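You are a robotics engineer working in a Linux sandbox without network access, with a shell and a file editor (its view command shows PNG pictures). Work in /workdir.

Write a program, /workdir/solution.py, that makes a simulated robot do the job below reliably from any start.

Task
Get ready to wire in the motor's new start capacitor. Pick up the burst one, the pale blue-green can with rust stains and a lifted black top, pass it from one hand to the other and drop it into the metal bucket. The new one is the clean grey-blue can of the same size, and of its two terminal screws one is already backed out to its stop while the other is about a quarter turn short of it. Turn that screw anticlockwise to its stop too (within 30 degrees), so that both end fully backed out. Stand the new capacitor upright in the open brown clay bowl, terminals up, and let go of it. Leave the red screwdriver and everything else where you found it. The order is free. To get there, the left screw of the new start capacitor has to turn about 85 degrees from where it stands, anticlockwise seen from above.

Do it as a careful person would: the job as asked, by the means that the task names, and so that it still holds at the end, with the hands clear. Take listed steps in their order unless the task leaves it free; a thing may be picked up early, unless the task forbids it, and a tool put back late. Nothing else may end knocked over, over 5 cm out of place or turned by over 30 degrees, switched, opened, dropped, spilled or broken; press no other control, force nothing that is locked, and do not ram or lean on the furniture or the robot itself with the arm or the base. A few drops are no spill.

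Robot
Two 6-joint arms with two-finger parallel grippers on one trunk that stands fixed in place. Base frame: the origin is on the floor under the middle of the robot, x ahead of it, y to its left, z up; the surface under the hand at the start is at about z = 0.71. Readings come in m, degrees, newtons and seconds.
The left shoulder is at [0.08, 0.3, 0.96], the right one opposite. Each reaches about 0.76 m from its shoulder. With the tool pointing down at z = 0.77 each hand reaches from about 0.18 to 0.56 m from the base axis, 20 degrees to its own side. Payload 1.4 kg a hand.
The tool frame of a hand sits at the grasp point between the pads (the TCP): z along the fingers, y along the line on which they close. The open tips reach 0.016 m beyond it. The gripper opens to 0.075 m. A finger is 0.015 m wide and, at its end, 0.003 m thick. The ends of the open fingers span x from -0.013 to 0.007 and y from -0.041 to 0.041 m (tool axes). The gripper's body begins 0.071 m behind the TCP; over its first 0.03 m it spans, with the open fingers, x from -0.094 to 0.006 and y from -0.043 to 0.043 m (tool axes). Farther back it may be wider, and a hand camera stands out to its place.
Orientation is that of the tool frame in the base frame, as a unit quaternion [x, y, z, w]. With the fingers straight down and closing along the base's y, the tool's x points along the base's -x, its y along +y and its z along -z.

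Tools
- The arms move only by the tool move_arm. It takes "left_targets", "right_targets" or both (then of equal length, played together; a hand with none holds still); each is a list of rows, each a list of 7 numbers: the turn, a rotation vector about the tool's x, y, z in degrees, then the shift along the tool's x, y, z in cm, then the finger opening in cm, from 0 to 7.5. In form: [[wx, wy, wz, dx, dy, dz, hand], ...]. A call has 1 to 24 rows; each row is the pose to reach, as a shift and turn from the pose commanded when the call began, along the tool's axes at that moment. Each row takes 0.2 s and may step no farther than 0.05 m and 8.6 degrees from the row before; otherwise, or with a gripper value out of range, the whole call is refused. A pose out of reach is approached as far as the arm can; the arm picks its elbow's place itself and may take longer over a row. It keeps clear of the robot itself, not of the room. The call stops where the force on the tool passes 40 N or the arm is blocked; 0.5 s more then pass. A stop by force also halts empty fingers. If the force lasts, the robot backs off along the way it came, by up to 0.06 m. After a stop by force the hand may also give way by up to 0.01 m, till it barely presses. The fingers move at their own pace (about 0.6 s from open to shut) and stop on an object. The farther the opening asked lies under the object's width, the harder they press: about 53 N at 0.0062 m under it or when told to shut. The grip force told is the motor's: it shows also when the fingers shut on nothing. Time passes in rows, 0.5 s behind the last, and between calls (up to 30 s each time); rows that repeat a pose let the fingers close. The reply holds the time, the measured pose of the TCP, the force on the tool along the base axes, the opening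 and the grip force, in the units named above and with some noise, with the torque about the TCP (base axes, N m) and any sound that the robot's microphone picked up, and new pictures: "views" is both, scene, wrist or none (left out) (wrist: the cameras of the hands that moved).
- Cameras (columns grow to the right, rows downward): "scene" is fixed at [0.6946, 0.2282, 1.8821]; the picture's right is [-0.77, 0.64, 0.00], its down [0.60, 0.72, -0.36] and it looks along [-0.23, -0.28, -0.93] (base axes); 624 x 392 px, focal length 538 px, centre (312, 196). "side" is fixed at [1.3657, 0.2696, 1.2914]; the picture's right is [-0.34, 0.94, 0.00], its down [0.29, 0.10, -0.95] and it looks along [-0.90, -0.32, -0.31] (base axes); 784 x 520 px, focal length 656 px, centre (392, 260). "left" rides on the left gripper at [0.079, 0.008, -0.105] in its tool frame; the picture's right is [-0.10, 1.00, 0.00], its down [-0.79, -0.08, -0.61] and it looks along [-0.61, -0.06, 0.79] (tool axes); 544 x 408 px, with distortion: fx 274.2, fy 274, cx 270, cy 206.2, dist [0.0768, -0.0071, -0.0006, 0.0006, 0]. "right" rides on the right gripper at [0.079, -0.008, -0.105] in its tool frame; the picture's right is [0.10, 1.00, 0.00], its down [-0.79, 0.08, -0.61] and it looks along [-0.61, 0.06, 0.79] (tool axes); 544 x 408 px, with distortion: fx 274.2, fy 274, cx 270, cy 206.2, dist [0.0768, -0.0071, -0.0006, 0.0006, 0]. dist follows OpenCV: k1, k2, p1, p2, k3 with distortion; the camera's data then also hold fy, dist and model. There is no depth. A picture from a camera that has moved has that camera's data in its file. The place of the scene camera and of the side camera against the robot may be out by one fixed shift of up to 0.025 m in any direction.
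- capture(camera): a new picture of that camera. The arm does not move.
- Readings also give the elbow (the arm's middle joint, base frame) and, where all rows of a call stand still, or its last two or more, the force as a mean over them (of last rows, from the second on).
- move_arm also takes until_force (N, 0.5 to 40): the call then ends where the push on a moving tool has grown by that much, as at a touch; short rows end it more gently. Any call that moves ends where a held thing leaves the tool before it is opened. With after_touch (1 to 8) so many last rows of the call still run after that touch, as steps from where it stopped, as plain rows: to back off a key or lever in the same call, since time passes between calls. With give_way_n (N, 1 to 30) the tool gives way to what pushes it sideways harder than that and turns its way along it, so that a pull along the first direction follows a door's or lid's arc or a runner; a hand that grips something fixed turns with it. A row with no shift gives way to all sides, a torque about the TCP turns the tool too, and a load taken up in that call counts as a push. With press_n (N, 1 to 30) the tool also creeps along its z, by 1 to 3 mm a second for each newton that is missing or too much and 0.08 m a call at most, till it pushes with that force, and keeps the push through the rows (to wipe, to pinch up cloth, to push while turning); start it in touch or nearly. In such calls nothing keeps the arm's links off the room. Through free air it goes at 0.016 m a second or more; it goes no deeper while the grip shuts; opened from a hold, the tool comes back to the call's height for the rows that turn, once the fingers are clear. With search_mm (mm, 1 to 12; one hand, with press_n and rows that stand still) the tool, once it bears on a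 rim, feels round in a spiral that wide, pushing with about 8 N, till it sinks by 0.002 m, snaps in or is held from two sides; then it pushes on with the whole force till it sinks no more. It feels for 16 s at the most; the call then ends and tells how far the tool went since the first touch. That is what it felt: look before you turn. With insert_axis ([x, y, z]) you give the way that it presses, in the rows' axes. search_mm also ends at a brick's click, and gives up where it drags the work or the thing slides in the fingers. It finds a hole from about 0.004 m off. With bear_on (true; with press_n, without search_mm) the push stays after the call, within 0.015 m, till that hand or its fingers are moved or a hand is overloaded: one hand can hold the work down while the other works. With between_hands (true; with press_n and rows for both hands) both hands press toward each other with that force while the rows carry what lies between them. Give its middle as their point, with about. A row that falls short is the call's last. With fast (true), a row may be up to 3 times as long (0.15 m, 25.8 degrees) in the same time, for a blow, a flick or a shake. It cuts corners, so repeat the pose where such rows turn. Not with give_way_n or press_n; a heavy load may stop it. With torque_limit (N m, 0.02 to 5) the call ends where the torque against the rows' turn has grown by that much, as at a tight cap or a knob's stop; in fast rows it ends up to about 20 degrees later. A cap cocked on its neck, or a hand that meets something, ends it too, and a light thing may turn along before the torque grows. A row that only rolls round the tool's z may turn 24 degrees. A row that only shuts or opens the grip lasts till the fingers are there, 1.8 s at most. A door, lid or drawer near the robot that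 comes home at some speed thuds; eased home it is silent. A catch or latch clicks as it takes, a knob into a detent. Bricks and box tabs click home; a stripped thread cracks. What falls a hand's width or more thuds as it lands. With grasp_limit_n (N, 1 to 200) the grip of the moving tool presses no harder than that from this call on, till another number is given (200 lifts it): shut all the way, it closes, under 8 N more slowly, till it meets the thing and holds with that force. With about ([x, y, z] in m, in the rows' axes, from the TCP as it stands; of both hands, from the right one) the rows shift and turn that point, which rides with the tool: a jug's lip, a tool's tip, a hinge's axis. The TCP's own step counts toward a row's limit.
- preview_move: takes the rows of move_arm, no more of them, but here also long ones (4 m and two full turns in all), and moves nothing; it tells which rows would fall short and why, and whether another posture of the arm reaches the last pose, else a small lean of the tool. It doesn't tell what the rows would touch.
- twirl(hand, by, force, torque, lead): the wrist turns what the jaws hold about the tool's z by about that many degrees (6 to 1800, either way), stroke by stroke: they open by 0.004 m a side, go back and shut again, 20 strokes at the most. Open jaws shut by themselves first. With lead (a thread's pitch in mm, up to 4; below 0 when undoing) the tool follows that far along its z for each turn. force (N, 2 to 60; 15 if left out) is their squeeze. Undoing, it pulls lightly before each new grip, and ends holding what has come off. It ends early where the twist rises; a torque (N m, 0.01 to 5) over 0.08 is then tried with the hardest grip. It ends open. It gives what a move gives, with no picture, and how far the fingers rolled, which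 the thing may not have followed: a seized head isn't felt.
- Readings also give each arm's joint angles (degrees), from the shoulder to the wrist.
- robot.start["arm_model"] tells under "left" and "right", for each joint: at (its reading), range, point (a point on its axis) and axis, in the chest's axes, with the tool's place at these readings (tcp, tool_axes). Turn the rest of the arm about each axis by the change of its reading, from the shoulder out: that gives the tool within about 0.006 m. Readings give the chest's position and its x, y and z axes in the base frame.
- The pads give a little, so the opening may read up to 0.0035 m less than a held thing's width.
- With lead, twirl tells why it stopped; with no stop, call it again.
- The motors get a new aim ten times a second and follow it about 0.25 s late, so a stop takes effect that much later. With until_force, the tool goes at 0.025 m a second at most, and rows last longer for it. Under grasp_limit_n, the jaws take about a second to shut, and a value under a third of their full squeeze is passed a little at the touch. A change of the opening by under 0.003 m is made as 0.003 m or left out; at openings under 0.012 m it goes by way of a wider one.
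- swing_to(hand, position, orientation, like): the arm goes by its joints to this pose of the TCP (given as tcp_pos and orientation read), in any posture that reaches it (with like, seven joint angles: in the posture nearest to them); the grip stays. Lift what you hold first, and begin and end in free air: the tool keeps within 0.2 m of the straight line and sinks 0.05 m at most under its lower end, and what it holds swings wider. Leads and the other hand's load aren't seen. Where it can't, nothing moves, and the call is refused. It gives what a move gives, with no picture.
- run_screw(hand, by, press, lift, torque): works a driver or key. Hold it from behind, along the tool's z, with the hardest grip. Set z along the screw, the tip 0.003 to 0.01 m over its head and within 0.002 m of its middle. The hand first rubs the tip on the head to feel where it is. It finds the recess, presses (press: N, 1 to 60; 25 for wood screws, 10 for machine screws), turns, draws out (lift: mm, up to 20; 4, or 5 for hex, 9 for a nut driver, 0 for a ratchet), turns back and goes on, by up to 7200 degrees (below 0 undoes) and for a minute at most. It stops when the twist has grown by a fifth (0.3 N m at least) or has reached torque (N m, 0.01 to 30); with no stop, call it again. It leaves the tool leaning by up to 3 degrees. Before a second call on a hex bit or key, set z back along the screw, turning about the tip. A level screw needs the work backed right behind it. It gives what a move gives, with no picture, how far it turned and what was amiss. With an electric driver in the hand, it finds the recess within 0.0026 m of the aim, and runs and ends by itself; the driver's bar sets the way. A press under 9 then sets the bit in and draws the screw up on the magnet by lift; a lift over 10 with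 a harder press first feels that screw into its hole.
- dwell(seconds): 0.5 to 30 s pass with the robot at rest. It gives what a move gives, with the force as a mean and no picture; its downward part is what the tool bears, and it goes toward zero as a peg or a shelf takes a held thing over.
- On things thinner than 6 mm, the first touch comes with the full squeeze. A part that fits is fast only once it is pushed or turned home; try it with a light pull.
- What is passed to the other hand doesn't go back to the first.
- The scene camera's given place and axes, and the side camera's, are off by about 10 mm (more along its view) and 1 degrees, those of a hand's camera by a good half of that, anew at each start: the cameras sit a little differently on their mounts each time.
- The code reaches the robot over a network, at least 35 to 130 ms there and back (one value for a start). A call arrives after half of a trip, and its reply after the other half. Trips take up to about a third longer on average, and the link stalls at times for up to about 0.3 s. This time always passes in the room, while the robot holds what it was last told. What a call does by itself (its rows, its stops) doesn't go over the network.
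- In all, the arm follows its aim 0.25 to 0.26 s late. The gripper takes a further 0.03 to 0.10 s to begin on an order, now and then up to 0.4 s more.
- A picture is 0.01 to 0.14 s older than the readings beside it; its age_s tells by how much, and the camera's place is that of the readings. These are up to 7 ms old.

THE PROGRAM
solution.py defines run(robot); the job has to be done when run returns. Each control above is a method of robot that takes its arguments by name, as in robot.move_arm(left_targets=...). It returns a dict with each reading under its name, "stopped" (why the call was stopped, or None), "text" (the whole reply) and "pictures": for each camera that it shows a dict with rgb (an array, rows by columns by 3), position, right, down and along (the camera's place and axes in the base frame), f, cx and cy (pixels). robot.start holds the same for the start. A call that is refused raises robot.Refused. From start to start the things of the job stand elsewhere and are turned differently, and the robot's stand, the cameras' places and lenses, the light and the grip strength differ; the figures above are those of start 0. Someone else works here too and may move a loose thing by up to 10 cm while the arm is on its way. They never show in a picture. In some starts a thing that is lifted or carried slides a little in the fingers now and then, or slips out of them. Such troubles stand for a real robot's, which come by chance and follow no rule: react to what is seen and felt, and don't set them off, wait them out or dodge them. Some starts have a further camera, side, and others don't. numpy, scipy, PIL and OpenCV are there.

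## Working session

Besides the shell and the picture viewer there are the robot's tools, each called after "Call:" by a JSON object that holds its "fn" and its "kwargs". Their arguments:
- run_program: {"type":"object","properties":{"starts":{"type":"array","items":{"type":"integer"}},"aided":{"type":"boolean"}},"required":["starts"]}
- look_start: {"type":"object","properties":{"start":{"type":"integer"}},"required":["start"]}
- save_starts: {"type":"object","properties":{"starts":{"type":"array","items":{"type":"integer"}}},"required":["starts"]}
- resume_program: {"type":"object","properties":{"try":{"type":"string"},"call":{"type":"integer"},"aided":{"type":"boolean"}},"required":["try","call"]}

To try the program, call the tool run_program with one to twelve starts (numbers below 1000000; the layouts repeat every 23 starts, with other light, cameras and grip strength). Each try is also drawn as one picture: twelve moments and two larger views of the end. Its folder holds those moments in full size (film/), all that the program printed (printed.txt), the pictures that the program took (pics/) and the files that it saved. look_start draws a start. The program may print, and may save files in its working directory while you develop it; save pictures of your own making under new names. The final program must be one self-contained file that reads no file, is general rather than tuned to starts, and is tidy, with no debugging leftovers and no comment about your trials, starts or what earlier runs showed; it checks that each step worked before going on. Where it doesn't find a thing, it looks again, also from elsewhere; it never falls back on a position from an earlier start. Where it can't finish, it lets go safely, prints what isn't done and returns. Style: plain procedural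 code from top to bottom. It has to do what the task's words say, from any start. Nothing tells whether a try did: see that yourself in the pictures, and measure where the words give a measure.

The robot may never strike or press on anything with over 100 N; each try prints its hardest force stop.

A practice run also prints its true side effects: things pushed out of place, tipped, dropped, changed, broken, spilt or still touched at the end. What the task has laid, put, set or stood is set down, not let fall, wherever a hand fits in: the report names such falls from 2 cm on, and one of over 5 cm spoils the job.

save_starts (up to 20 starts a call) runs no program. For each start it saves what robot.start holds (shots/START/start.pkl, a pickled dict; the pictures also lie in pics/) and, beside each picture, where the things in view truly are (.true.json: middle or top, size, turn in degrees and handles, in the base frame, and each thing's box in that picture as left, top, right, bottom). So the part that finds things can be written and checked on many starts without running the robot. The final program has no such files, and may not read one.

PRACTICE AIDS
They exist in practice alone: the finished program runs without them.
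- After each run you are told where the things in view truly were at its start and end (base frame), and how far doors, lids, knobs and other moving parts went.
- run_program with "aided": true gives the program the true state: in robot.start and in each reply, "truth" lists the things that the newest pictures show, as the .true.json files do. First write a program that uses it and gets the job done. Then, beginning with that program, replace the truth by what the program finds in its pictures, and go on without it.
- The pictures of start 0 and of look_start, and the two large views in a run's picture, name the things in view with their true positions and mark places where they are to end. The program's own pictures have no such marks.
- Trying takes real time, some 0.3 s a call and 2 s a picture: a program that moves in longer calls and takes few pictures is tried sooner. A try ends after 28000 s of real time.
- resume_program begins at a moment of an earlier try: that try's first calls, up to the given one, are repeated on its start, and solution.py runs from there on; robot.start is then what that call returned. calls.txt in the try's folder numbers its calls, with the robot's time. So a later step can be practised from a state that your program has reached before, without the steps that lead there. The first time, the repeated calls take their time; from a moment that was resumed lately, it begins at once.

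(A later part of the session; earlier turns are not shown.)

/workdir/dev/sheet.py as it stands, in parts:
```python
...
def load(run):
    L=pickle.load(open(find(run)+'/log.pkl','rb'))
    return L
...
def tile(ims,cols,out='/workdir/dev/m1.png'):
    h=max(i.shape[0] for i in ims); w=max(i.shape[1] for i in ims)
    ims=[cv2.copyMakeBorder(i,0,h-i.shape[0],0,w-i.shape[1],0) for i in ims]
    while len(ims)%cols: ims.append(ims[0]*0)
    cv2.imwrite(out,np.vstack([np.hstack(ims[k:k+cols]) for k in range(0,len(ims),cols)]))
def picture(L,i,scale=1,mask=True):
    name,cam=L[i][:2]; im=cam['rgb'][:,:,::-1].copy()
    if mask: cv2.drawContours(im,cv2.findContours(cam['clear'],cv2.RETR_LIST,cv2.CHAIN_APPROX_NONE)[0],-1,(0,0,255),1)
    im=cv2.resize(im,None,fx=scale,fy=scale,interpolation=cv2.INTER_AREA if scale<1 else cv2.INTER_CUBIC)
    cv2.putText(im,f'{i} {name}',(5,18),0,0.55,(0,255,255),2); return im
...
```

```bash
cd /workdir; f=runs/039_start4013/trace.txt; grep -n "sight bowl\|bowl centre\|still bowl" $f | cut -c1-90; a=$(grep -n "^Done: the new capacitor's" $f | head -1 | cut -d: -f1); sed -n "$((a+18)),\$p" $f | grep -v "set_grip<free\|    label" | cut -c1-165 | head -48
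```

```text
15:    sight bowl 0.632 [ 0.7872 -0.0552  0.786 ]
21:    sight bowl 0.632 [ 0.7871 -0.0553  0.786 ]
22:    bowl centre 0.7417 [-0.0212  0.0122  0.    ]
26:    sight bowl 0.628 [ 0.7658 -0.0439  0.786 ]
240:    sight bowl 0.6176 [ 0.7659 -0.044   0.786 ]
257:    sight bowl 0.6184 [ 0.7659 -0.0439  0.786 ]
267:    still bowl 0.17 0.6005
274:    sight bowl 0.3513 [0.8342 0.0342 0.786 ]
277:    sight bowl 0.2605 [0.8341 0.0349 0.786 ]
279:    sight bowl 0.6067 [ 0.6978 -0.2067  0.786 ]
289:    still bowl 0.3458 0.925
304:    sight bowl 0.6377 [ 0.6978 -0.2065  0.786 ]
  158 t237.1 r reach<pick_up p [ 0.415 -0.183  0.737] err [3. 2. 5.] [-0.2 -1.   0.1] F [-0.7, -0.6, 2.2] o 0.075 q [20. 62. 72. 60. 91. -6.]
  159 t239.1 r set_grip<close_on p [ 0.414 -0.184  0.736] err [2. 2. 4.] [-0.  -0.7  0.2] F [1.6, -0.3, 1.1] o 0.0495 q [20. 62. 72. 60. 92. -6.]
  160 t240.4 r shift_hand<rise p [ 0.414 -0.184  0.774] err [  1.   1. -13.] [-0.1 -0.3  0.1] F [1.9, 0.7, -3.0] o 0.0495 q [20. 58. 71. 66. 92. -6.]
  view 51 right (call 161)
    held right 0.9649 [0.0291 0.     0.0116] [-0.9674  0.0064 -0.253 ] [ 0.0279 -0.      0.0092] [-0.9687  0.     -0.2482]
  view 52 scene (call 162)
    sight bowl 0.6184 [ 0.7659 -0.0439  0.786 ]
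  view 53 right (call 163)
    held right 1.0 [0.0292 0.     0.0116] [-0.9675  0.0065 -0.253 ] [0.0291 0.     0.0116] [-0.9674  0.0064 -0.253 ]
  165 t248.3 r travel<stand_new_can p [ 0.758 -0.049  0.896] err [ -5.  -4. -21.] [ 0.4  3.6 -0. ] F [-17.4, -6.0, -0.6] o 0.0495 q [20. 75. 32.  1. 90.  0.]
  view 54 right (call 166)
    held right 0.8772 [0.0291 0.0001 0.0116] [-0.9664  0.0063 -0.2571] [0.0292 0.     0.0116] [-0.9675  0.0065 -0.253 ]
  167 t249.9 r stand_new_can<succeeds p [ 0.764 -0.045  0.893] err [ -4.  -3. -14.] [0.2 3.4 0. ] F [0.3, 0.2, -0.6] o 0.0495 q [20. 76. 33. -5. 90.  0.]
  view 55 scene (call 168)
    still bowl 0.17 0.6005
stand_new_can: the bowl isn't where it was
  view 56 right (call 170)
    held right 0.8246 [0.0291 0.0001 0.0116] [-0.9664  0.0064 -0.2569] [0.0291 0.0001 0.0116] [-0.9664  0.0063 -0.2571]
  view 57 scene (call 171)
    sight bowl 0.3513 [0.8342 0.0342 0.786 ]
  173 t259.8 r travel<park p [ 0.303 -0.421  0.895] err [ 3. -1. -5.] [ 0.1 -0.2  0.1] F [5.8, -2.3, -3.3] o 0.0495 q [-26.  12. 110.  57.  90.  -1.]
  view 58 scene (call 174)
    sight bowl 0.2605 [0.8341 0.0349 0.786 ]
  view 59 scene (call 175)
    sight bowl 0.6067 [ 0.6978 -0.2067  0.786 ]
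  view 60 right (call 176)
    held right 1.0 [0.0291 0.0001 0.012 ] [-0.9645  0.0056 -0.2639] [0.0291 0.0001 0.0116] [-0.9664  0.0064 -0.2569]
  177 t264.7 r travel<stand_new_can p [ 0.684 -0.209  0.897] err [-10.  -2. -19.] [-0.   4.1  0. ] F [-7.0, -1.0, -0.7] o 0.0495 q [  8.  44.  91. -26.  90.   0.]
  view 61 right (call 178)
    held right 0.9298 [0.029 0.    0.012] [-0.9632  0.0054 -0.2687] [0.0291 0.0001 0.012 ] [-0.9645  0.0056 -0.2639]
  179 t266.3 r stand_new_can<succeeds p [ 0.695 -0.208  0.884] err [-10.  -2. -22.] [-0.1  4.5  0. ] F [-5.1, -1.1, -1.1] o 0.0495 q [  8.  48.  91. -33.  90.   0.]
  view 62 scene (call 180)
    still bowl 0.3458 0.925
  view 63 right (call 181)
    held right 0.8929 [0.029 0.    0.012] [-0.9632  0.0055 -0.2686] [0.029 0.    0.012] [-0.9632  0.0054 -0.2687]
  182 t268.6 r lower<stand_new_can p [ 0.697 -0.208  0.871] err [ -7.  -2. -15.] [-0.1  3.9  0.1] F [-2.5, -0.5, 0.8] o 0.0495 q [  8.  50.  91. -36.  90.   0.]
  183 t270.5 r lower<stand_new_can p [ 0.694 -0.208  0.851] err [ -7.  -2. -16.] [0.  3.4 0.2] F [1.6, 0.2, -1.4] o 0.0495 q [  8.  52.  92. -39.  90.   0.]
  184 t272.5 r lower<stand_new_can p [ 0.692 -0.208  0.829] err [ -8.  -2. -18.] [0.  3.8 0.3] F [-2.5, -0.2, 0.5] o 0.0495 q [  8.  55.  92. -41.  90.   0.]
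  185 t274.3 r lower<stand_new_can p [ 0.693 -0.208  0.808] err [-10.  -3. -18.] [0.1 4.3 0.4] F [-6.0, -0.9, 1.1] o 0.0495 q [  8.  58.  91. -44.  90.   0.]
  186 t275.6 r lower<stand_new_can p [ 0.696 -0.207  0.807] err [ -8.  -2. -13.] [0.1 3.3 0.4] F [-4.8, -0.9, 2.4] o 0.0495 q [  8.  60.  91. -46.  90.   0.]
  187 t277.0 r lower<stand_new_can p [ 0.698 -0.207  0.807] err [-5. -2. -8.] [0.2 2.4 0.4] F [-5.1, -1.0, 2.7] o 0.0495 q [  8.  60.  90. -47.  90.   0.]
  188 t278.0 r shift_hand<rise p [ 0.699 -0.207  0.808] err [ -5.  -2. -19.] [0.2 2.3 0.4] F [1.9, -0.7, -3.3] o 0.0495 q [  8.  60.  90. -47.  90.   0.]
  189 t279.9 r set_grip<let_go p [ 0.699 -0.207  0.811] err [ -4.  -2. -16.] [0.1 2.  0.3] F [1.4, 0.6, -2.8] o 0.075 q [  8.  60.  90. -47.  90.   0.]
  190 t282.1 r stand_new_can<succeeds p [ 0.645 -0.214  0.844] err [-1. -1. -9.] [0.1 1.2 0.3] F [5.2, -0.1, -2.8] o 0.075 q [  8.  47. 109. -54.  90.   0.]
  191 t287.5 r travel<park p [ 0.302 -0.42   0.898] err [ 2.  0. -2.] [ 0.   0.2 -0. ] F [2.3, -1.0, 0.1] o 0.075 q [-26.  12. 110.  58.  90.  -1.]
  view 64 scene (call 192)
    sight bowl 0.6377 [ 0.6978 -0.2065  0.786 ]
    top 0.5283
```

```bash
cd /workdir/dev; python3 - <<'E'
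from sheet import *
L=load('039_start4013')
ims=[]
for i in (52,53,54,55,56,57,58):
    im=picture(L,i,1,False); ims.append(cv2.resize(im,(480,int(480*im.shape[0]/im.shape[1]))))
tile(ims,4)
E
```

```text
(no output)
```

View /workdir/dev/m1.png

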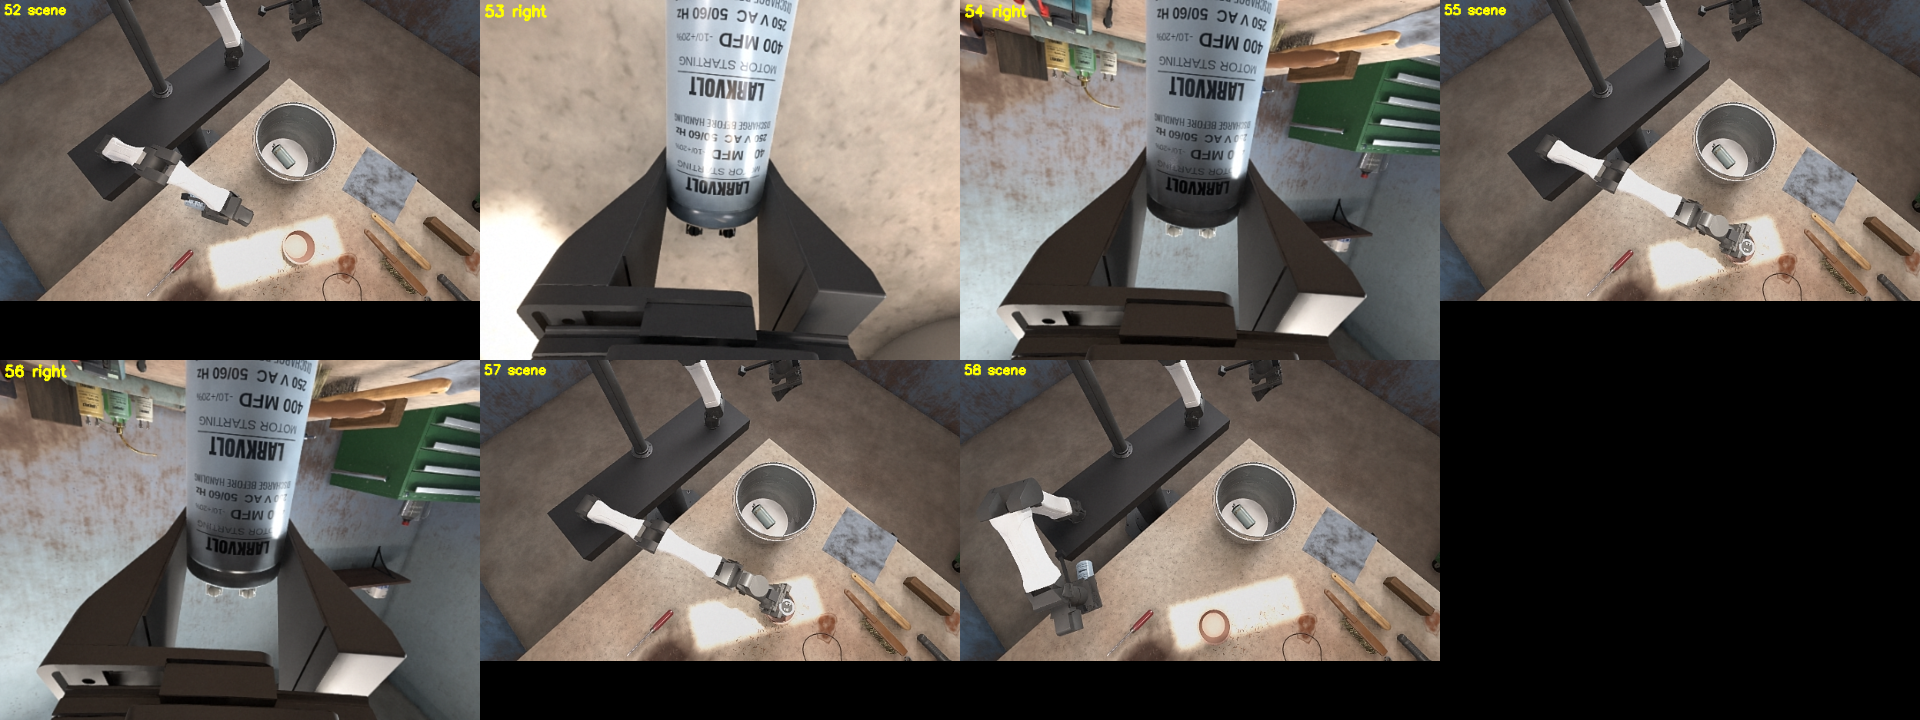

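```bash
cd /workdir && wc -l dev/src/*.py && cat dev/src/a.py
```

```text
  442 dev/src/a.py
  625 dev/src/b.py
  542 dev/src/c.py
   48 dev/src/dev.py
 1657 total
"""Bin the burst capacitor, back out the new one's left screw and stand the new one in the bowl.

Lengths are in metres and angles in degrees; poses are 4x4 matrices in the base frame.
A can's frame sits in the middle of its body: x towards the terminals, z through the label.
The dict `job` holds the robot, what it was last told and where things were last seen.
A step that fails one of its checks raises RuntimeError and is begun again.
"""

import base64
import itertools
import zlib

import cv2
import numpy as np
from numpy.linalg import inv, norm
from scipy.optimize import least_squares
from scipy.spatial.transform import Rotation

UP = np.array([0.0, 0.0, 1.0])
TABLE = 0.71
HANDS = ("left", "right")

# The things of the job.
CAN_RADIUS = 0.025
CAN_HALF = 0.0495
CAN_PROFILE = [(-CAN_HALF, 0.022), (-0.0465, 0.025), (0.0465, 0.025), (CAN_HALF, 0.0225)]
LEFT_SCREW = np.array([0.064, 0.0095, 0.004])  # top of its head, in the can's frame
RIMS = {"bowl": (TABLE + 0.076, (0.054, 0.061)), "bucket": (TABLE + 0.258, (0.131, 0.139))}
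BOWL_DEPTH = 0.067
STANDING_TOP = (TABLE + 0.106, (0.018, 0.025))  # the rim of a can that stands in the bowl

# One of the two like blocks of print on the new can: 96 x 76 cells of 0.5 mm, two bits of ink each.
LABEL = (
@LABEL@
)
LABEL_CELL = 0.0005
LABEL_ARC = 0.0201  # radians round the can for each cell
LABEL_START = -0.043

# The hand, in its tool frame; a finger's y counts from its pad.
OPEN = 0.075
FINGERTIP = np.array([0.0065, 0.0015, 0.0155])
FINGER = np.array([
    [0.007, 0.0, 0.016], [-0.005, 0.003, 0.016], [0.007, 0.008, -0.006], [-0.03, 0.0, -0.015],
    [0.004, 0.02, -0.035], [0.003, 0.031, -0.06], [0.003, 0.0, -0.06], [-0.09, 0.0, -0.055],
    [-0.09, 0.02, -0.06]])
PALM = np.array([
    [0.006, 0.05, -0.1], [-0.094, 0.05, -0.1], [0.04, 0.005, -0.122], [0.068, 0.02, -0.112],
    [0.088, 0.02, -0.098], [0.098, 0.02, -0.118], [-0.02, 0.025, -0.18], [-0.07, 0.025, -0.18]])
PINCH = np.array([0.002, 0.0, 0.0128])  # where the top of a screw's head sits between the tips
WRIST = np.array([-0.044, 0.0, -0.1663])

# The arms: the joints that move, the links' lengths, and what a straight elbow reads.
JOINTS = [0, 1, 3, 4, 5, 6]
SHOULDER = np.array([0.02, 0.0, 0.0409])
UPPER_ARM, FOREARM, WRIST_LINK = 0.264, 0.2523, 0.0737
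ELBOW_SET = 13.76
# The least bend of an elbow: for a pose with reach to spare, for any planned one, for a correction.
EASY_ELBOW, BENT_ELBOW, STRAIGHT_ELBOW = 48, 28, 18
TRUNK = np.array([0.16, 0.2, 0.97])  # how far the robot's body goes ahead, sideways and up

# Places that suit the arms: where they wait, where they look round, where a hand's camera checks
# its fingertips, where the screw is turned and where the hands meet.
PARKING = {"left": ([0.24, 0.46, 1.06], 45, 25), "right": ([0.30, -0.42, 0.90], -25, 0)}
LOOKOUTS = {"left": [([0.36, y, 1.12], yaw, 35) for y, yaw in ((0.38, 15), (0.2, -20))],
            "right": [([0.58, y, 0.96], yaw, 35) for y, yaw in ((-0.25, 5), (-0.12, 20))]}
BARE_SPOTS = {
    "left": [(0.33, -0.02, 0.81), (0.31, -0.07, 0.8), (0.33, 0.03, 0.8), (0.35, -0.03, 0.86)],
    "right": [(0.32, -0.2, 0.82), (0.31, -0.1, 0.81), (0.31, -0.28, 0.81), (0.29, -0.2, 0.86)]}
WORK_SPOT = np.array([0.385, -0.19, TABLE + CAN_RADIUS])
WORK_YAW = 15
MEETINGS = [([0.435, -0.145, 0.815], 20), ([0.41, -0.19, 0.815], 12), ([0.395, -0.23, 0.815], 6),
            ([0.43, -0.18, 0.85], 18), ([0.39, -0.23, 0.87], 8)]
GIVING_ROLL, TAKING_ROLL = 35, -65  # the hands' leans round the can as it is passed
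SCREW_YAW = -42  # the hand's heading against the can's as it takes the screw
STANDING_REACH = 0.772  # how far from its shoulder the right hand can stand the can in the bowl
TRIES = 15

GLARE = 5.55  # the log of the brightness from which colours are washed out

# The bench as a grid, for looking at pictures from above.
CELL = 0.004
GRID = np.stack(np.meshgrid(np.arange(0.16, 1.0, CELL), np.arange(-0.62, 0.68, CELL),
                            indexing="ij"), -1)
IN_REACH = (0.3 < GRID[..., 0]) & (GRID[..., 0] < 0.89)


# ---------------------------------------------------------------- geometry

def unit(vector):
    return vector / (norm(vector, axis=-1, keepdims=True) + 1e-12)


def shifted(vector):
    pose = np.eye(4)
    pose[:3, 3] = vector
    return pose


def turned(vector):
    pose = np.eye(4)
    pose[:3, :3] = cv2.Rodrigues(np.radians(np.array(vector, float)))[0]
    return pose


def frame(position, axes):
    """The pose with these x, y and z axes, made exactly square."""
    u, _, v = np.linalg.svd(np.array(axes, float).T)
    pose = shifted(position)
    pose[:3, :3] = u @ v
    return pose


def frame_along(position, x, roughly_z):
    y = unit(np.cross(roughly_z, x))
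    return frame(position, [unit(x), y, np.cross(unit(x), y)])


def place(pose):
    return pose[:3, 3]


def apart(a, b):
    """The level distance between two poses."""
    return norm((place(a) - place(b))[:2])


def apply(pose, points):
    return points @ pose[:3, :3].T + place(pose)


def turn_between(a, b):
    """The rotation vector from a to b, in a's axes."""
    return np.degrees(Rotation.from_matrix(a[:3, :3].T @ b[:3, :3]).as_rotvec())


def turn_onto(a, b):
    """The least turn that lays direction a along direction b."""
    return turned(unit(np.cross(a, b)) * np.degrees(np.arctan2(norm(np.cross(a, b)), a @ b)))


def heading(vector):
    return np.degrees(np.arctan2(vector[1], vector[0]))


def wrapped(angle):
    return (angle + 180) % 360 - 180


def pointing(position, yaw, pitch):
    """A tool pose: fingers down, leaning by pitch towards the heading yaw, camera behind."""
    return shifted(position) @ turned(UP * yaw) @ turned([0, 180 - pitch, 0])


def lifted(pose, height):
    return shifted(UP * height) @ pose


def backed(tool, distance):
    return tool @ shifted([0, 0, -distance])


def circle(radius, count):
    """Points round the z axis."""
    angles = np.linspace(0, 2 * np.pi, count, endpoint=False)
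    return radius * np.c_[np.cos(angles), np.sin(angles), np.zeros(count)]


def sheet(xs, ys, z):
    """A grid of points, one row for each y."""
    return np.stack(np.meshgrid(xs, ys, [z]), -1)[:, :, 0]


def can_points(count):
    return np.concatenate([circle(r, count)[:, ::-1] + [x, 0, 0] for x, r in CAN_PROFILE])


def both_sides(points, opening=0.0):
    points = points + [0, opening / 2, 0]
    return np.array([points * [1, -1, 1], points])


# ---------------------------------------------------------------- the arms' reach

def arm_model(start, hand):
    model = start["arm_model"][hand]
    chest = frame(start["chest position"], start["chest axes"])
    limits = np.array(model["range"], float)[JOINTS] + [3, -3]
    return {"at": np.array(model["at"])[JOINTS], "limits": limits,
            "points": apply(chest, np.array(model["point"])[JOINTS]),
            "axes": unit(np.array(model["axis"])[JOINTS]) @ chest[:3, :3].T,
            "tool": chest @ frame(model["tcp"], model["tool_axes"])}


def forward(arm, joints):
    """The tool's pose and each joint's point and axis at these angles."""
    pose, points, axes = np.eye(4), [], []
    for point, axis, angle in zip(arm["points"], arm["axes"], joints - arm["at"]):
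        points.append(apply(pose, point))
        axes.append(pose[:3, :3] @ axis)
        turn = turned(axis * angle)
        turn[:3, 3] = point - turn[:3, :3] @ point
        pose = pose @ turn
    return pose @ arm["tool"], np.array(points), np.array(axes)


def inverse(arm, tool, elbow=BENT_ELBOW):
    """The joint angles that reach this pose with the elbow bent by at least so much, or None."""
    tool = shifted(-arm["points"][0]) @ tool
    swing = heading(apply(tool, WRIST))
    tool = turned(UP * -swing) @ tool
    lean, yaw, roll = Rotation.from_matrix(tool[:3, :3]).as_euler("YXZ", degrees=True)
    x, _, z = apply(tool, WRIST) - WRIST_LINK * turned([0, lean, 0])[:3, 2] - SHOULDER
    cosine = (x * x + z * z - UPPER_ARM ** 2 - FOREARM ** 2) / (2 * UPPER_ARM * FOREARM)
    if abs(cosine) >= 1:
        return None
    sine, mirror = np.sqrt(1 - cosine ** 2), arm["axes"][0, 2]
    upper = heading([z, x]) - heading([UPPER_ARM + FOREARM * cosine, FOREARM * sine])
    bend = heading([cosine, sine]) + ELBOW_SET
    joints = wrapped(np.array([mirror * swing, upper, bend, lean - upper - bend,
                               90 + mirror * yaw, mirror * roll]))
    low, high = arm["limits"].T
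    return joints if bend > elbow and (low < joints).all() and (joints < high).all() else None


def outwards(job, hand, point):
    """The level direction from the hand's shoulder to a point."""
    return unit((point - job["arm"][hand]["points"][0]) * [1, 1, 0])


def clearance(job, hand, joints, opening, load=None, targets=(), brush=0.0, berth=0.025):
    """The room to spare between the arm, with its load, and each thing but its targets.

    The bucket gets a berth. The margins shrink by brush, as a last resort.
    """
    tool, links, _ = forward(job["arm"][hand], joints)
    points = np.r_[both_sides(FINGER, opening).reshape(-1, 3), both_sides(PALM).reshape(-1, 3)]
    links = np.linspace(links[2:5], links[3:6], 5).reshape(-1, 3)
    girth = np.r_[np.zeros(len(points)), np.full(len(links), 0.04)]
    if load is not None:
        body = np.r_[can_points(8), [[0.072, 0, 0]]]
        points, girth = np.r_[apply(load, body), points], np.r_[np.full(len(body), -0.004), girth]
    points = np.r_[apply(tool, points), links]
    gaps = [points[:, 2] - TABLE - 0.003, (np.abs(points) - TRUNK).max(1)]
    for name, pose in job["seen"].items():
        if name in targets:
            continue
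        local = apply(inv(pose), points)
        if name in RIMS:
            side = norm(local[:, :2], axis=1) - RIMS[name][1][1] - 0.1 * np.minimum(local[:, 2], 0)
            margin = berth if name == "bucket" else 0.005
            gaps.append(np.maximum(side, local[:, 2]) - margin + brush)
        else:
            local[:, 0] -= np.clip(local[:, 0], -0.04, 0.05)
            gaps.append(norm(local, axis=1) - CAN_RADIUS - 0.006 + brush)
    return (np.array(gaps) - girth).min(1)


def reachable(job, hand, tools, opening=OPEN, elbow=BENT_ELBOW, **options):
    for tool in tools:
        joints = inverse(job["arm"][hand], tool, elbow)
        if joints is None or clearance(job, hand, joints, opening, **options).min() < 0:
            return False
    return True


def first_reachable(job, hand, tools, lift=0.0, **options):
    """The first of the poses that the hand can take, also when lifted by so much, or None."""
    return next((tool for tool in tools
                 if reachable(job, hand, [tool, lifted(tool, lift)], **options)), None)


# ---------------------------------------------------------------- moving

def tool_pose(job, hand):
    reply = job["reply"]
    axes = Rotation.from_quat(reply[hand + "_orientation"]).as_matrix().T
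    return frame(reply[hand + "_tcp_pos"], axes)


def joint_angles(job, hand):
    return np.array(job["reply"][hand + "_joint angles"])[JOINTS]


def opening_of(job, hand):
    return job["reply"][hand + "_opening"]


def follow(job, hand, path, step=0.04, rest=1, **options):
    """Play straight lines through the poses of path, in rows no longer than step."""
    poses, last = [], job["aim"][hand]
    for target in path:
        if inverse(job["arm"][hand], target, STRAIGHT_ELBOW) is None:
            raise RuntimeError(f"a pose is out of the {hand} arm's reach")
        shift, spin = place(target) - place(last), turn_between(last, target)
        count = int(max(norm(shift) / step, norm(spin) / 8)) + 1
        poses += [shifted(shift * k / count) @ last @ turned(spin * k / count)
                  for k in range(1, count + 1)]
        last = target
    poses += [last] * rest
    for first in range(0, len(poses), 24):
        aim, part = job["aim"][hand], poses[first:first + 24]
        rows = [np.r_[turn_between(aim, pose), 100 * place(inv(aim) @ pose),
                      100 * job["grip"][hand]].tolist() for pose in part]
        reply = job["reply"] = job["robot"].move_arm(**{hand + "_targets": rows}, **options)
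        job["aim"][hand] = part[-1]
        if reply["stopped"]:
            job["aim"][hand] = tool_pose(job, hand)
            raise RuntimeError(reply["stopped"])
        if job["held"][hand] is not None and not holds_can(job, hand):
            raise RuntimeError(f"the can slipped out of the {hand} hand")


def within_reach(job, hand, pose):
    """The pose, drawn in a little towards the shoulder if the arm is too short for it."""
    for _ in range(12):
        if inverse(job["arm"][hand], pose, STRAIGHT_ELBOW) is not None:
            break
        pose = shifted(-0.002 * outwards(job, hand, place(pose))) @ pose
    return pose


def corrected(job, hand, goal):
    """The pose to ask for so that the soft joints bring the tool to goal."""
    return within_reach(job, hand, job["aim"][hand] @ inv(tool_pose(job, hand)) @ goal)


def reach(job, hand, goal, step=0.02, tolerance=0.002):
    """Go straight to goal, then make up for the soft joints until the readings agree."""
    goal = within_reach(job, hand, goal)
    follow(job, hand, [goal], step)
    for _ in range(3):
        miss = norm(place(goal) - place(tool_pose(job, hand)))
        if not tolerance < miss < 0.035:
            break
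        follow(job, hand, [corrected(job, hand, goal)], step, rest=2)
    if norm(place(goal) - place(tool_pose(job, hand))) > 0.015:
        raise RuntimeError(f"the {hand} hand was held back on its way")


def shift_hand(job, hand, shift, step):
    """Shift the hand by this vector, or by as much of it as the arm allows."""
    for part in (1, 0.8, 0.6, 0.4, 0.2):
        goal = shifted(part * shift) @ job["aim"][hand]
        if inverse(job["arm"][hand], goal, STRAIGHT_ELBOW) is not None:
            follow(job, hand, [goal], step)
            return


def rise(job, hand, height):
    shift_hand(job, hand, height * UP, 0.02)


def back_off(job, hand, distance):
    shift_hand(job, hand, -distance * job["aim"][hand][:3, 2], 0.015)


def joint_path(corners):
    path = []
    for a, b in zip(corners, corners[1:]):
        path += list(np.linspace(a, b, int(np.abs(b - a).max() / 5) + 2)[1:])
    return path


def travel(job, hand, goal):
    """Go to goal by the joints, over the shortest of the routes that clear everything best."""
    arm, load = job["arm"][hand], job["held"][hand]

    def room(joints):
        return clearance(job, hand, joints, job["grip"][hand], load)

    def ways_up(joints):
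        tool = forward(arm, joints)[0]
        ways = [inverse(arm, lifted(tool, height)) for height in (0.05, 0.12, 0.25)]
        ways += [np.array([joints[0], -5, 100, 10, 90, joints[5]])]
        return [[]] + [[way] for way in ways if way is not None]

    def tightest(route):
        rooms = np.array([room(joints) for joints in route])
        return rooms[rooms < np.minimum(room(start), room(end)) - 0.004].min(initial=0.025)

    for _ in range(4):
        if np.delete(room(joint_angles(job, hand)), 1).min() > 0:
            break
        rise(job, hand, 0.04)
    start, end = inverse(arm, job["aim"][hand], 0), inverse(arm, goal)
    if start is None:
        start = np.clip(joint_angles(job, hand), *(arm["limits"] + [1, -1]).T)
    if end is None:
        raise RuntimeError(f"a pose is out of the {hand} arm's reach")
    routes = [joint_path([start, *a, *b, end]) for a in ways_up(start) for b in ways_up(end)]
    routes.sort(key=len)
    roomy = (route for route in routes if tightest(route) > 0.02)
    route = next(roomy, None) or max(routes, key=tightest)
    if tightest(route) < -0.01:
        raise RuntimeError(f"no clear way for the {hand} arm")
    follow(job, hand, [forward(arm, joints)[0] for joints in route[:-1]] + [goal])


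def park(job, hand):
    spot = pointing(*PARKING[hand])
    if norm(place(spot) - place(job["aim"][hand])) > 0.01:
        travel(job, hand, spot)
        if norm(place(spot) - place(tool_pose(job, hand))) > 0.012 and job["held"][hand] is None:
            job["aim"][hand] = tool_pose(job, hand)


def set_grip(job, hand, opening, force=200):
    job["grip"][hand] = opening
    follow(job, hand, [], rest=6, grasp_limit_n=force)
    return opening_of(job, hand)


def holds_can(job, hand):
    return job["grip"][hand] == 0 and 0.043 < opening_of(job, hand) < 0.055


def let_go(job, hand, opening=OPEN):
    job["held"][hand] = None
    if set_grip(job, hand, opening) < opening - 0.005:
        raise RuntimeError(f"the {hand} hand didn't open")


def lower(job, hand, goal):
    """Lower the held can until the tool stops sinking: at goal, or above if the can has slid."""
    def height():
        return place(tool_pose(job, hand))[2] - place(goal)[2]

    def bears():
        return job["reply"][hand + "_wrist_force"][2] > 12

    stalled = 0.0
    while height() > -0.02 and stalled < (0.01 if height() < 0.012 or bears() else 0.03):
        before = height()
        drop = np.clip(before - 0.008, 0.006, 0.02)
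        above = job["aim"][hand] if stalled else corrected(job, hand, lifted(goal, before))
        follow(job, hand, [lifted(above, -drop)], 0.005, rest=2)
        stalled = stalled + drop if bears() or before - height() < 0.0015 else 0.0
    rested = stalled and height() < 0.032
    rise(job, hand, max(stalled, (place(tool_pose(job, hand)) - place(job["aim"][hand]))[2]))
    if not rested:
        raise RuntimeError("the can didn't come to rest at the height that it should")
```

```bash
cd /workdir && cat dev/src/c.py | head -420
```

```text
def look_at_can(job, name, guess):
    """Hold the right hand's camera over the guess, and give the named can's pose or None."""
    yaw = heading(outwards(job, "right", place(guess)))
    poses = (pointing(place(guess), yaw, pitch) @ shifted([distance / 3 - 0.04, 0, -distance])
             for pitch in (15, 25, 35, 45, 60) for distance in (0.12, 0.16, 0.2, 0.24))
    pose = first_reachable(job, "right", poses)
    if pose is None or not succeeds(travel, job, "right", pose):
        return None
    return measure_can(job, name, guess)


def find_can(job, name):
    """Look for the can where it last was, then from the scene camera, then all over the bench."""
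    def guesses():
        if name in job["seen"]:
            yield job["seen"][name]
            job["seen"].pop(name)
        park(job, "right")
        yield from survey_cans(job, name)[:3]
        for x, y in itertools.product((0.37, 0.52, 0.67), (-0.38, -0.2, -0.02, 0.16)):
            yield shifted([x, y, TABLE + CAN_RADIUS])

    for guess in guesses():
        can = look_at_can(job, name, guess)
        if can is not None and norm(place(can) - place(guess)) > 0.03:
            can = look_at_can(job, name, can)
        if can is not None:
            job["seen"] = {other: pose for other, pose in job["seen"].items()
                           if other in RIMS or norm(place(pose) - place(can)) > 0.04}
            job["seen"][name] = settled(job, can)
            trace("found", name, place(can), can[:3, 0], can[:3, 2])
            return job["seen"][name]
    raise RuntimeError(f"the {name} can isn't to be found")


def measure_bowl(job):
    """Find the bowl with the right hand's camera, and put the scene camera right by it."""
    before = survey_rim(job, "bowl")
    yaw = heading(outwards(job, "right", place(before)))
    poses = (backed(pointing(place(before), yaw, pitch), distance)
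             for distance in (0.14, 0.2, 0.26) for pitch in (35, 45, 55))
    best, error = 0.5, None
    for pose in poses:
        if best < 0.66 and reachable(job, "right", [pose]):
            travel(job, "right", pose)
            share, centre = measure_rim(job, "right", "bowl", before)
            if share > best and norm(centre - place(before)) < 0.07:
                best, error = share, (centre - place(before)) * [1, 1, 0]
    if error is None:
        raise RuntimeError("the hand's camera can't make out the bowl")
    park(job, "right")
    if apart(survey_rim(job, "bowl"), before) > 0.008:
        raise RuntimeError("the bowl was moved")
    trace("bowl centre", best, error)
    job["offset"]["scene"] += error
    job["seen"]["bowl"] = shifted(error) @ job["seen"]["bowl"]


# ---------------------------------------------------------------- handling cans

def facing_hand(job, hand, can):
    """The can's frame, rolled until its z points to where the hand comes from."""
    side = UP if lying(can) else 0.3 * UP - outwards(job, hand, place(can))
    return frame_along(place(can), can[:3, 0], side)


def facing_palm(held):
    """The frame of a can in the tool's, rolled until its z points to the palm."""
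    return frame_along(place(held), held[:3, 0], -UP)


def roll_from(reference, can):
    return heading((inv(reference) @ can)[1:3, 1])


def grasp_at(along, pitch, roll=0, flip=0):
    """A tool pose in a can's frame: so far along it, leaning along it and round it."""
    tool = turned([roll, 0, 0]) @ turned(UP * flip) @ pointing([along, 0, 0], 0, pitch)
    return backed(tool, 0.002 + 0.0003 * min(abs(roll), 20))


def first_grasp(job, hand, name, grasps):
    """The first of the grasps that brush other things least, if possible with reach to spare."""
    can = facing_hand(job, hand, job["seen"][name])
    choices = itertools.product((0, 0.008, 0.02), (EASY_ELBOW, BENT_ELBOW), grasps)
    for brush, elbow, grasp in choices:
        tools = [can @ grasp, backed(can @ grasp, 0.09)]
        if reachable(job, hand, tools, 0.066, elbow, targets=[name], brush=brush):
            return grasp
    return None


def any_grasp(job, hand, name):
    """A grasp round the middle, from the label's side as far as the bench allows."""
    can = job["seen"][name]
    label = np.clip(roll_from(facing_hand(job, hand, can), can), -20, 20) * (name == "new")
    grasps = (grasp_at(along, pitch, roll, flip) @ turned(UP * twist)
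              for twist in (0, 20, -20) for pitches in ((10, 25, 40, -10, -25, -40), (52,))
              for along in (0, -0.03, 0.03) for flip in (0, 180)
              for roll in (label, 0, 20, -20) for pitch in pitches)
    return first_grasp(job, hand, name, grasps)


def close_on(job, hand, can):
    """Shut the fingers on the can, which they draw square between them."""
    set_grip(job, hand, 0)
    if not holds_can(job, hand):
        raise RuntimeError(f"the {hand} hand missed the can")
    held = inv(tool_pose(job, hand)) @ can
    job["held"][hand] = frame_along(place(held) * [1, 0, 1], held[:3, 0] * [1, 0, 1], held[:3, 2])


def pick_up(job, hand, name, grasp):
    """Take the can from where it was last seen, looking at it twice more on the way down."""
    if grasp is None:
        raise RuntimeError(f"the {hand} hand can't get at the {name} can")
    can = job["seen"][name]
    set_grip(job, hand, OPEN if abs(grasp[2, 1]) < 0.1 else 0.066)
    travel(job, hand, backed(facing_hand(job, hand, can) @ grasp, 0.09))
    for distance in (0.045, 0):
        can = track_can(job, hand, can)
        reach(job, hand, backed(facing_hand(job, hand, can) @ grasp, distance))
    close_on(job, hand, can)
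    job["holding"] = name
    del job["seen"][name]
    rise(job, hand, 0.055)
    measure_held(job, hand)


def lay_down(job, hand):
    """Lay the held can on a free spot, as nearly label up and pointing ahead as the hand can."""
    name, held = job["holding"], job["held"][hand]
    side = facing_palm(held)
    tilt = np.clip(-roll_from(side, held), -20, 20) * (name == "new")
    tools = (shifted(WORK_SPOT + [0, y, z]) @ turned(UP * (WORK_YAW + way * yaw))
             @ turned([0, slant, 0]) @ turned([roll, 0, 0]) @ inv(side)
             for slant, z in ((0, 0), (20, 0.015), (-20, 0.015), (40, 0.026), (-40, 0.026))
             for yaw in range(0, 181, 15) for way in (1, -1) for y in (0, 0.09, 0.18)
             for roll in (tilt, tilt / 2, 0))
    tool = first_reachable(job, hand, tools, 0.06, opening=0.06, load=held)
    if tool is None:
        raise RuntimeError(f"there is no free spot for the {name} can")
    travel(job, hand, lifted(tool, 0.035))
    lower(job, hand, tool)
    let_go(job, hand, 0.062)
    job["seen"][name] = settled(job, tool_pose(job, hand) @ held)
    back_off(job, hand, 0.07)
    set_grip(job, hand, OPEN)


def arrange(job, name, plan):
    """Lay the can, just found, afresh until plan(job) gives a way to go on with it."""
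    for _ in range(8):
        way = plan(job)
        if way is not None:
            return way
        pick_up(job, "right", name, any_grasp(job, "right", name))
        lay_down(job, "right")
        find_can(job, name)
    raise RuntimeError(f"the {name} can won't lie as it is needed")


# ---------------------------------------------------------------- the burst can

def meeting_for(job, side):
    """Where the can should be for the hands to meet, when the right one holds it like this."""
    for berth, (spot, yaw) in itertools.product((0.05, 0.035, 0.025), MEETINGS):
        can = shifted(spot) @ turned(UP * yaw)
        giver, taker = can @ turned([GIVING_ROLL, 0, 0]) @ inv(side), can @ taking_grasp(side)
        giving, taking = [giver, backed(giver, 0.08)], [taker, backed(taker, 0.11)]
        if (reachable(job, "right", giving, targets=["burst"])
                and reachable(job, "left", taking, targets=["burst"], berth=berth)):
            return can
    return None


def taking_grasp(side):
    """The left hand's grasp, across the right one's and well along the can from it."""
    along = max(place(inv(side))[0] - 0.052, -0.036)
    return turned([TAKING_ROLL, 0, 0]) @ pointing([along, 0, 0], 180, -5)


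def passing_grasp(job):
    grasps = (grasp_at(0.028, pitch, 0, flip) for pitch in (10, 18, 25) for flip in (0, 180))
    return first_grasp(job, "right", "burst", grasps)


def pass_can(job):
    """Pick the burst can up by its far half and hand its near half to the left hand."""
    if job["held"]["right"] is not None:
        lay_down(job, "right")
    find_can(job, "burst")
    pick_up(job, "right", "burst", arrange(job, "burst", passing_grasp))
    held = job["held"]["right"]
    if held[0, 0] > 0:
        held = job["held"]["right"] = held @ turned(UP * 180)
    can = meeting_for(job, facing_palm(held))
    if can is None:
        raise RuntimeError("there is no room for the hands to meet")
    travel(job, "right", can @ turned([GIVING_ROLL, 0, 0]) @ inv(facing_palm(held)))
    travel(job, "left", backed(can @ taking_grasp(facing_palm(held)), 0.11))
    measure_held(job, "right")
    side = facing_palm(job["held"]["right"])
    if place(inv(side))[0] < 0.012:
        raise RuntimeError("the can has slid, so that too little of it is free")
    can = tool_pose(job, "right") @ side
    for distance in (0.07, 0.035, 0):
        can = measure_offered(job, can, side)
        if can is None or not holds_can(job, "right"):
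            raise RuntimeError("the left hand doesn't see the can in the right one")
        grasp = frame_along(place(can), can[:3, 0], UP) @ taking_grasp(side)
        reach(job, "left", backed(grasp, distance), 0.015)
    close_on(job, "left", can)
    let_go(job, "right")
    job["passed"] = True
    back_off(job, "right", 0.08)
    park(job, "right")


def in_bucket(job):
    """Whether the burst can left the hand over the bucket and shows in it, or not on the bench."""
    last = job["seen"].get("burst")
    if last is None or apart(last, job["seen"]["bucket"]) > RIMS["bucket"][1][1]:
        return False
    job["binned"] = bucket_has_filled(job) or len(survey_cans(job, "burst", 0.87)) < 2
    del job["seen"]["burst"]
    return job["binned"]


def bin_burst_can(job):
    """Get the burst can into the left hand by way of the right one, and drop it into the bucket."""
    if job["passed"] and job["held"]["left"] is None:
        if in_bucket(job):
            return
        find_can(job, "burst")
        park(job, "right")
        grasp = any_grasp(job, "left", "burst")
        if grasp is not None:
            pick_up(job, "left", "burst", grasp)
    if job["held"]["left"] is None:
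        survey_rim(job, "bucket")
        pass_can(job)
    measure_held(job, "left")
    mouth = place(survey_rim(job, "bucket"))
    out, held = outwards(job, "left", mouth), job["held"]["left"]
    spots = [mouth - short * out + UP * height
             for short in (0, 0.02, 0.04) for height in (0.085, 0.11, 0.14)]
    tools = (pointing(spot, heading(out), pitch) @ shifted(-place(held))
             for spot in spots for pitch in range(15, 91, 15))
    tool = first_reachable(job, "left", tools, 0.015, load=held)
    if tool is None:
        raise RuntimeError("the bucket is out of reach")
    travel(job, "left", lifted(tool, 0.015))
    check_unmoved(job, "bucket")
    if not holds_can(job, "left"):
        raise RuntimeError("the can slipped out on the way to the bucket")
    let_go(job, "left")
    job["seen"]["burst"] = shifted(mouth)
    park(job, "left")
    if not in_bucket(job):
        raise RuntimeError("the burst can is still on the bench")


# ---------------------------------------------------------------- the new can

def on_screw(can, lift=0.0, turn=0.0):
    """The tool pose with the fingertips on either side of the left screw's head."""
    return can @ pointing(LEFT_SCREW + UP * lift, SCREW_YAW + turn, 0) @ shifted(-PINCH)


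def screw_in_reach(job):
    can = job["seen"]["new"]
    tools = [on_screw(can, 0.045)] + [on_screw(can, 0.005, turn) for turn in (0, 35, 70, 110)]
    label_up = lying(can) and can[2, 2] > 0.9
    return can if label_up and reachable(job, "right", tools, 0.014, targets=["new"]) else None


def track_label(job, can, hold=None):
    """Read the new can's pose afresh: where it was, or where a tool with this hold has taken it.

    Gives it with the camera that saw it.
    """
    cam = view(job, "right")
    guesses = [can] if hold is None else [can, cam["tool"] @ inv(hold)]
    for refit, guess in itertools.product((False, True), guesses):
        now = read_label(cam, best_fit(cam, guess)[0] if refit else guess)
        if now is not None and norm(place(now) - place(guess)) < 0.025:
            return now, cam
    raise RuntimeError("the new can isn't where it was")


def pinch_screw(job, can):
    """Find the way down by the camera and shut the fingertips on the screw's head.

    Each correction comes down anew from above, so that the joints' friction acts the same way.
    """
    set_grip(job, "right", 0.0115)
    travel(job, "right", on_screw(can, 0.045))
    can, cam = track_label(job, can)
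    for lift, tolerance in ((0.025, 0.005), (0.008, 0.002), (0, [0.002, 0.002, 0.0009])):
        for _ in range(7):
            miss = inv(cam["tool"]) @ on_screw(can, lift)
            trace("servo", lift, 1000 * place(miss), turn_between(np.eye(4), miss))
            if (np.abs(place(miss)) < tolerance).all():
                break
            aim = job["aim"]["right"] @ miss
            follow(job, "right", [backed(aim, 0.018)] * 2 + [aim], 0.007, rest=2)
            can, cam = track_label(job, can)
        else:
            raise RuntimeError("the fingertips don't settle over the screw")
    width = set_grip(job, "right", 0, force=30)
    trace("pinch", width)
    if not 0.0045 < width < 0.0075:
        raise RuntimeError("the fingertips missed the screw's head")
    return can


def turn_screw(job):
    """Turn the left screw with the fingertips until it takes the can along, which is its stop."""
    if job["held"]["right"] is not None:
        lay_down(job, "right")
    find_can(job, "new")
    start, cam = track_label(job, pinch_screw(job, arrange(job, "new", screw_in_reach)))
    can, hold, stroke, followed = start, inv(start) @ cam["tool"], 0, False
    while stroke < 107 and not followed and opening_of(job, "right") > 0.0045:
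        step = min(np.clip((100 - job["turned"]) / 2.5, 7, 20), 112 - stroke)
        pivot = job["aim"]["right"] @ shifted(PINCH)
        follow(job, "right", [pivot @ turned(UP * -angle) @ shifted(-PINCH)
                              for angle in np.linspace(0, step, 6)[1:]], rest=2)
        can, cam = track_label(job, can, hold)
        stroke += step
        job["turned"] -= turn_between(hold, inv(can) @ cam["tool"])[2]
        hold, followed = inv(can) @ cam["tool"], turn_between(start, can)[2] > 5
        trace("turn", job["turned"], turn_between(start, can), opening_of(job, "right"))
    set_grip(job, "right", 0.013)
    follow(job, "right", [backed(job["aim"]["right"], 0.05)], 0.008, rest=2)
    can, cam = track_label(job, can)
    job["seen"]["new"] = settled(job, can)
    set_grip(job, "right", OPEN)
    slot, depth = slot_angle(cam, can)
    trace("slot", slot, depth, job["turned"])
    job["signs of stop"] += int(followed) + int(abs(slot) <= 15 and depth > 0.12)
    if job["signs of stop"] < (1 if job["turned"] > 75 else 3):
        raise RuntimeError("the screw doesn't show yet that it is at its stop")


def clear_of_can(tool):
    return lifted(backed(tool, 0.06), 0.015)


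def standing_pose(job, held):
    """The tool pose that stands the held can in the bowl, or None; how far off the middle it is.

    The can may lean a little as it is set down, since it rights itself.
    """
    floor = place(job["seen"]["bowl"]) - UP * BOWL_DEPTH
    out = outwards(job, "right", floor)
    choices = itertools.product((0, 0.005, 0.01, 0.015), (0, 3, -3, 6), (0, 15, -15))
    for short, lean, swing in choices:
        can = turned(UP * swing) @ frame_along(np.zeros(3), UP, -out) @ turned([0, lean, 0])
        tool = shifted(floor - short * out + UP * CAN_HALF) @ can @ inv(facing_palm(held))
        tools = [tool, lifted(tool, BOWL_DEPTH + 0.05), clear_of_can(tool)]
        if reachable(job, "right", tools, targets=["bowl", "new"]):
            return tool, short + 0.001 * abs(lean)
    return None, np.inf


def standing_grasp(job):
    """A grasp near the top with which the hand can stand the can nearest the bowl's middle."""
    grasps = [backed(grasp_at(0.03, pitch), 0.002) for pitch in (-18, -14, -10)]
    costs = [standing_pose(job, inv(grasp))[1] for grasp in grasps]
    order = [k for k in np.argsort(costs, kind="stable") if costs[k] < np.inf] or [1, 0]
    return first_grasp(job, "right", "new", [grasps[k] for k in order])


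def draw_bowl(job, excess):
    """Dip the held can into a bowl that stands so much out of reach, and draw it nearer.

    The can goes in at a slant, which reaches farther, and pulls low down, so that nothing tips.
    """
    bowl = place(job["seen"]["bowl"])
    out = outwards(job, "right", bowl)
    hold = shifted([CAN_HALF, 0, 0]) @ inv(facing_palm(job["held"]["right"]))
    steps = [(0.012, 0.055, 20), (0.012, 0.025, 20), (0.014, -0.015, 20), (0.016, -0.04, 10),
             (0.018 + excess, -0.04, 0), (0.01 + excess, 0.03, 0)]
    path = [frame_along(bowl - short * out + height * UP, UP, -out) @ turned([0, -slant, 0]) @ hold
            for short, height, slant in steps]
    if excess > 0.045 or not reachable(job, "right", path[:1]):
        raise RuntimeError("the bowl is out of reach")
    travel(job, "right", path[0])
    check_unmoved(job, "bowl")
    for tool in path[1:]:
        follow(job, "right", [corrected(job, "right", tool)], 0.008, rest=2)
    park(job, "right")
    survey_rim(job, "bowl")


def stands_in_bowl(job):
    """Whether the scene camera, or else the hand's, shows the new can upright in the bowl."""
    park(job, "right")
    bowl = survey_rim(job, "bowl")
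    trace("top", find_rim(job["sighting"]["bowl"], *STANDING_TOP, bowl, 0.028)[0])
    if find_rim(job["sighting"]["bowl"], *STANDING_TOP, bowl, 0.028)[0] > 0.52:
        return True
    can = find_can(job, "new")
    trace("stands", place(can) - place(bowl), can[:3, 0])
    return in_bowl(job, can) and can[2, 0] > np.cos(np.radians(14))


def over_bowl(job):
    """The pose that stands the can in the bowl, by a new look at how it is held."""
    measure_held(job, "right")
    tool = standing_pose(job, job["held"]["right"])[0]
    if tool is None:
        lay_down(job, "right")
        raise RuntimeError("the bowl can't be reached with this hold")
    return tool
```

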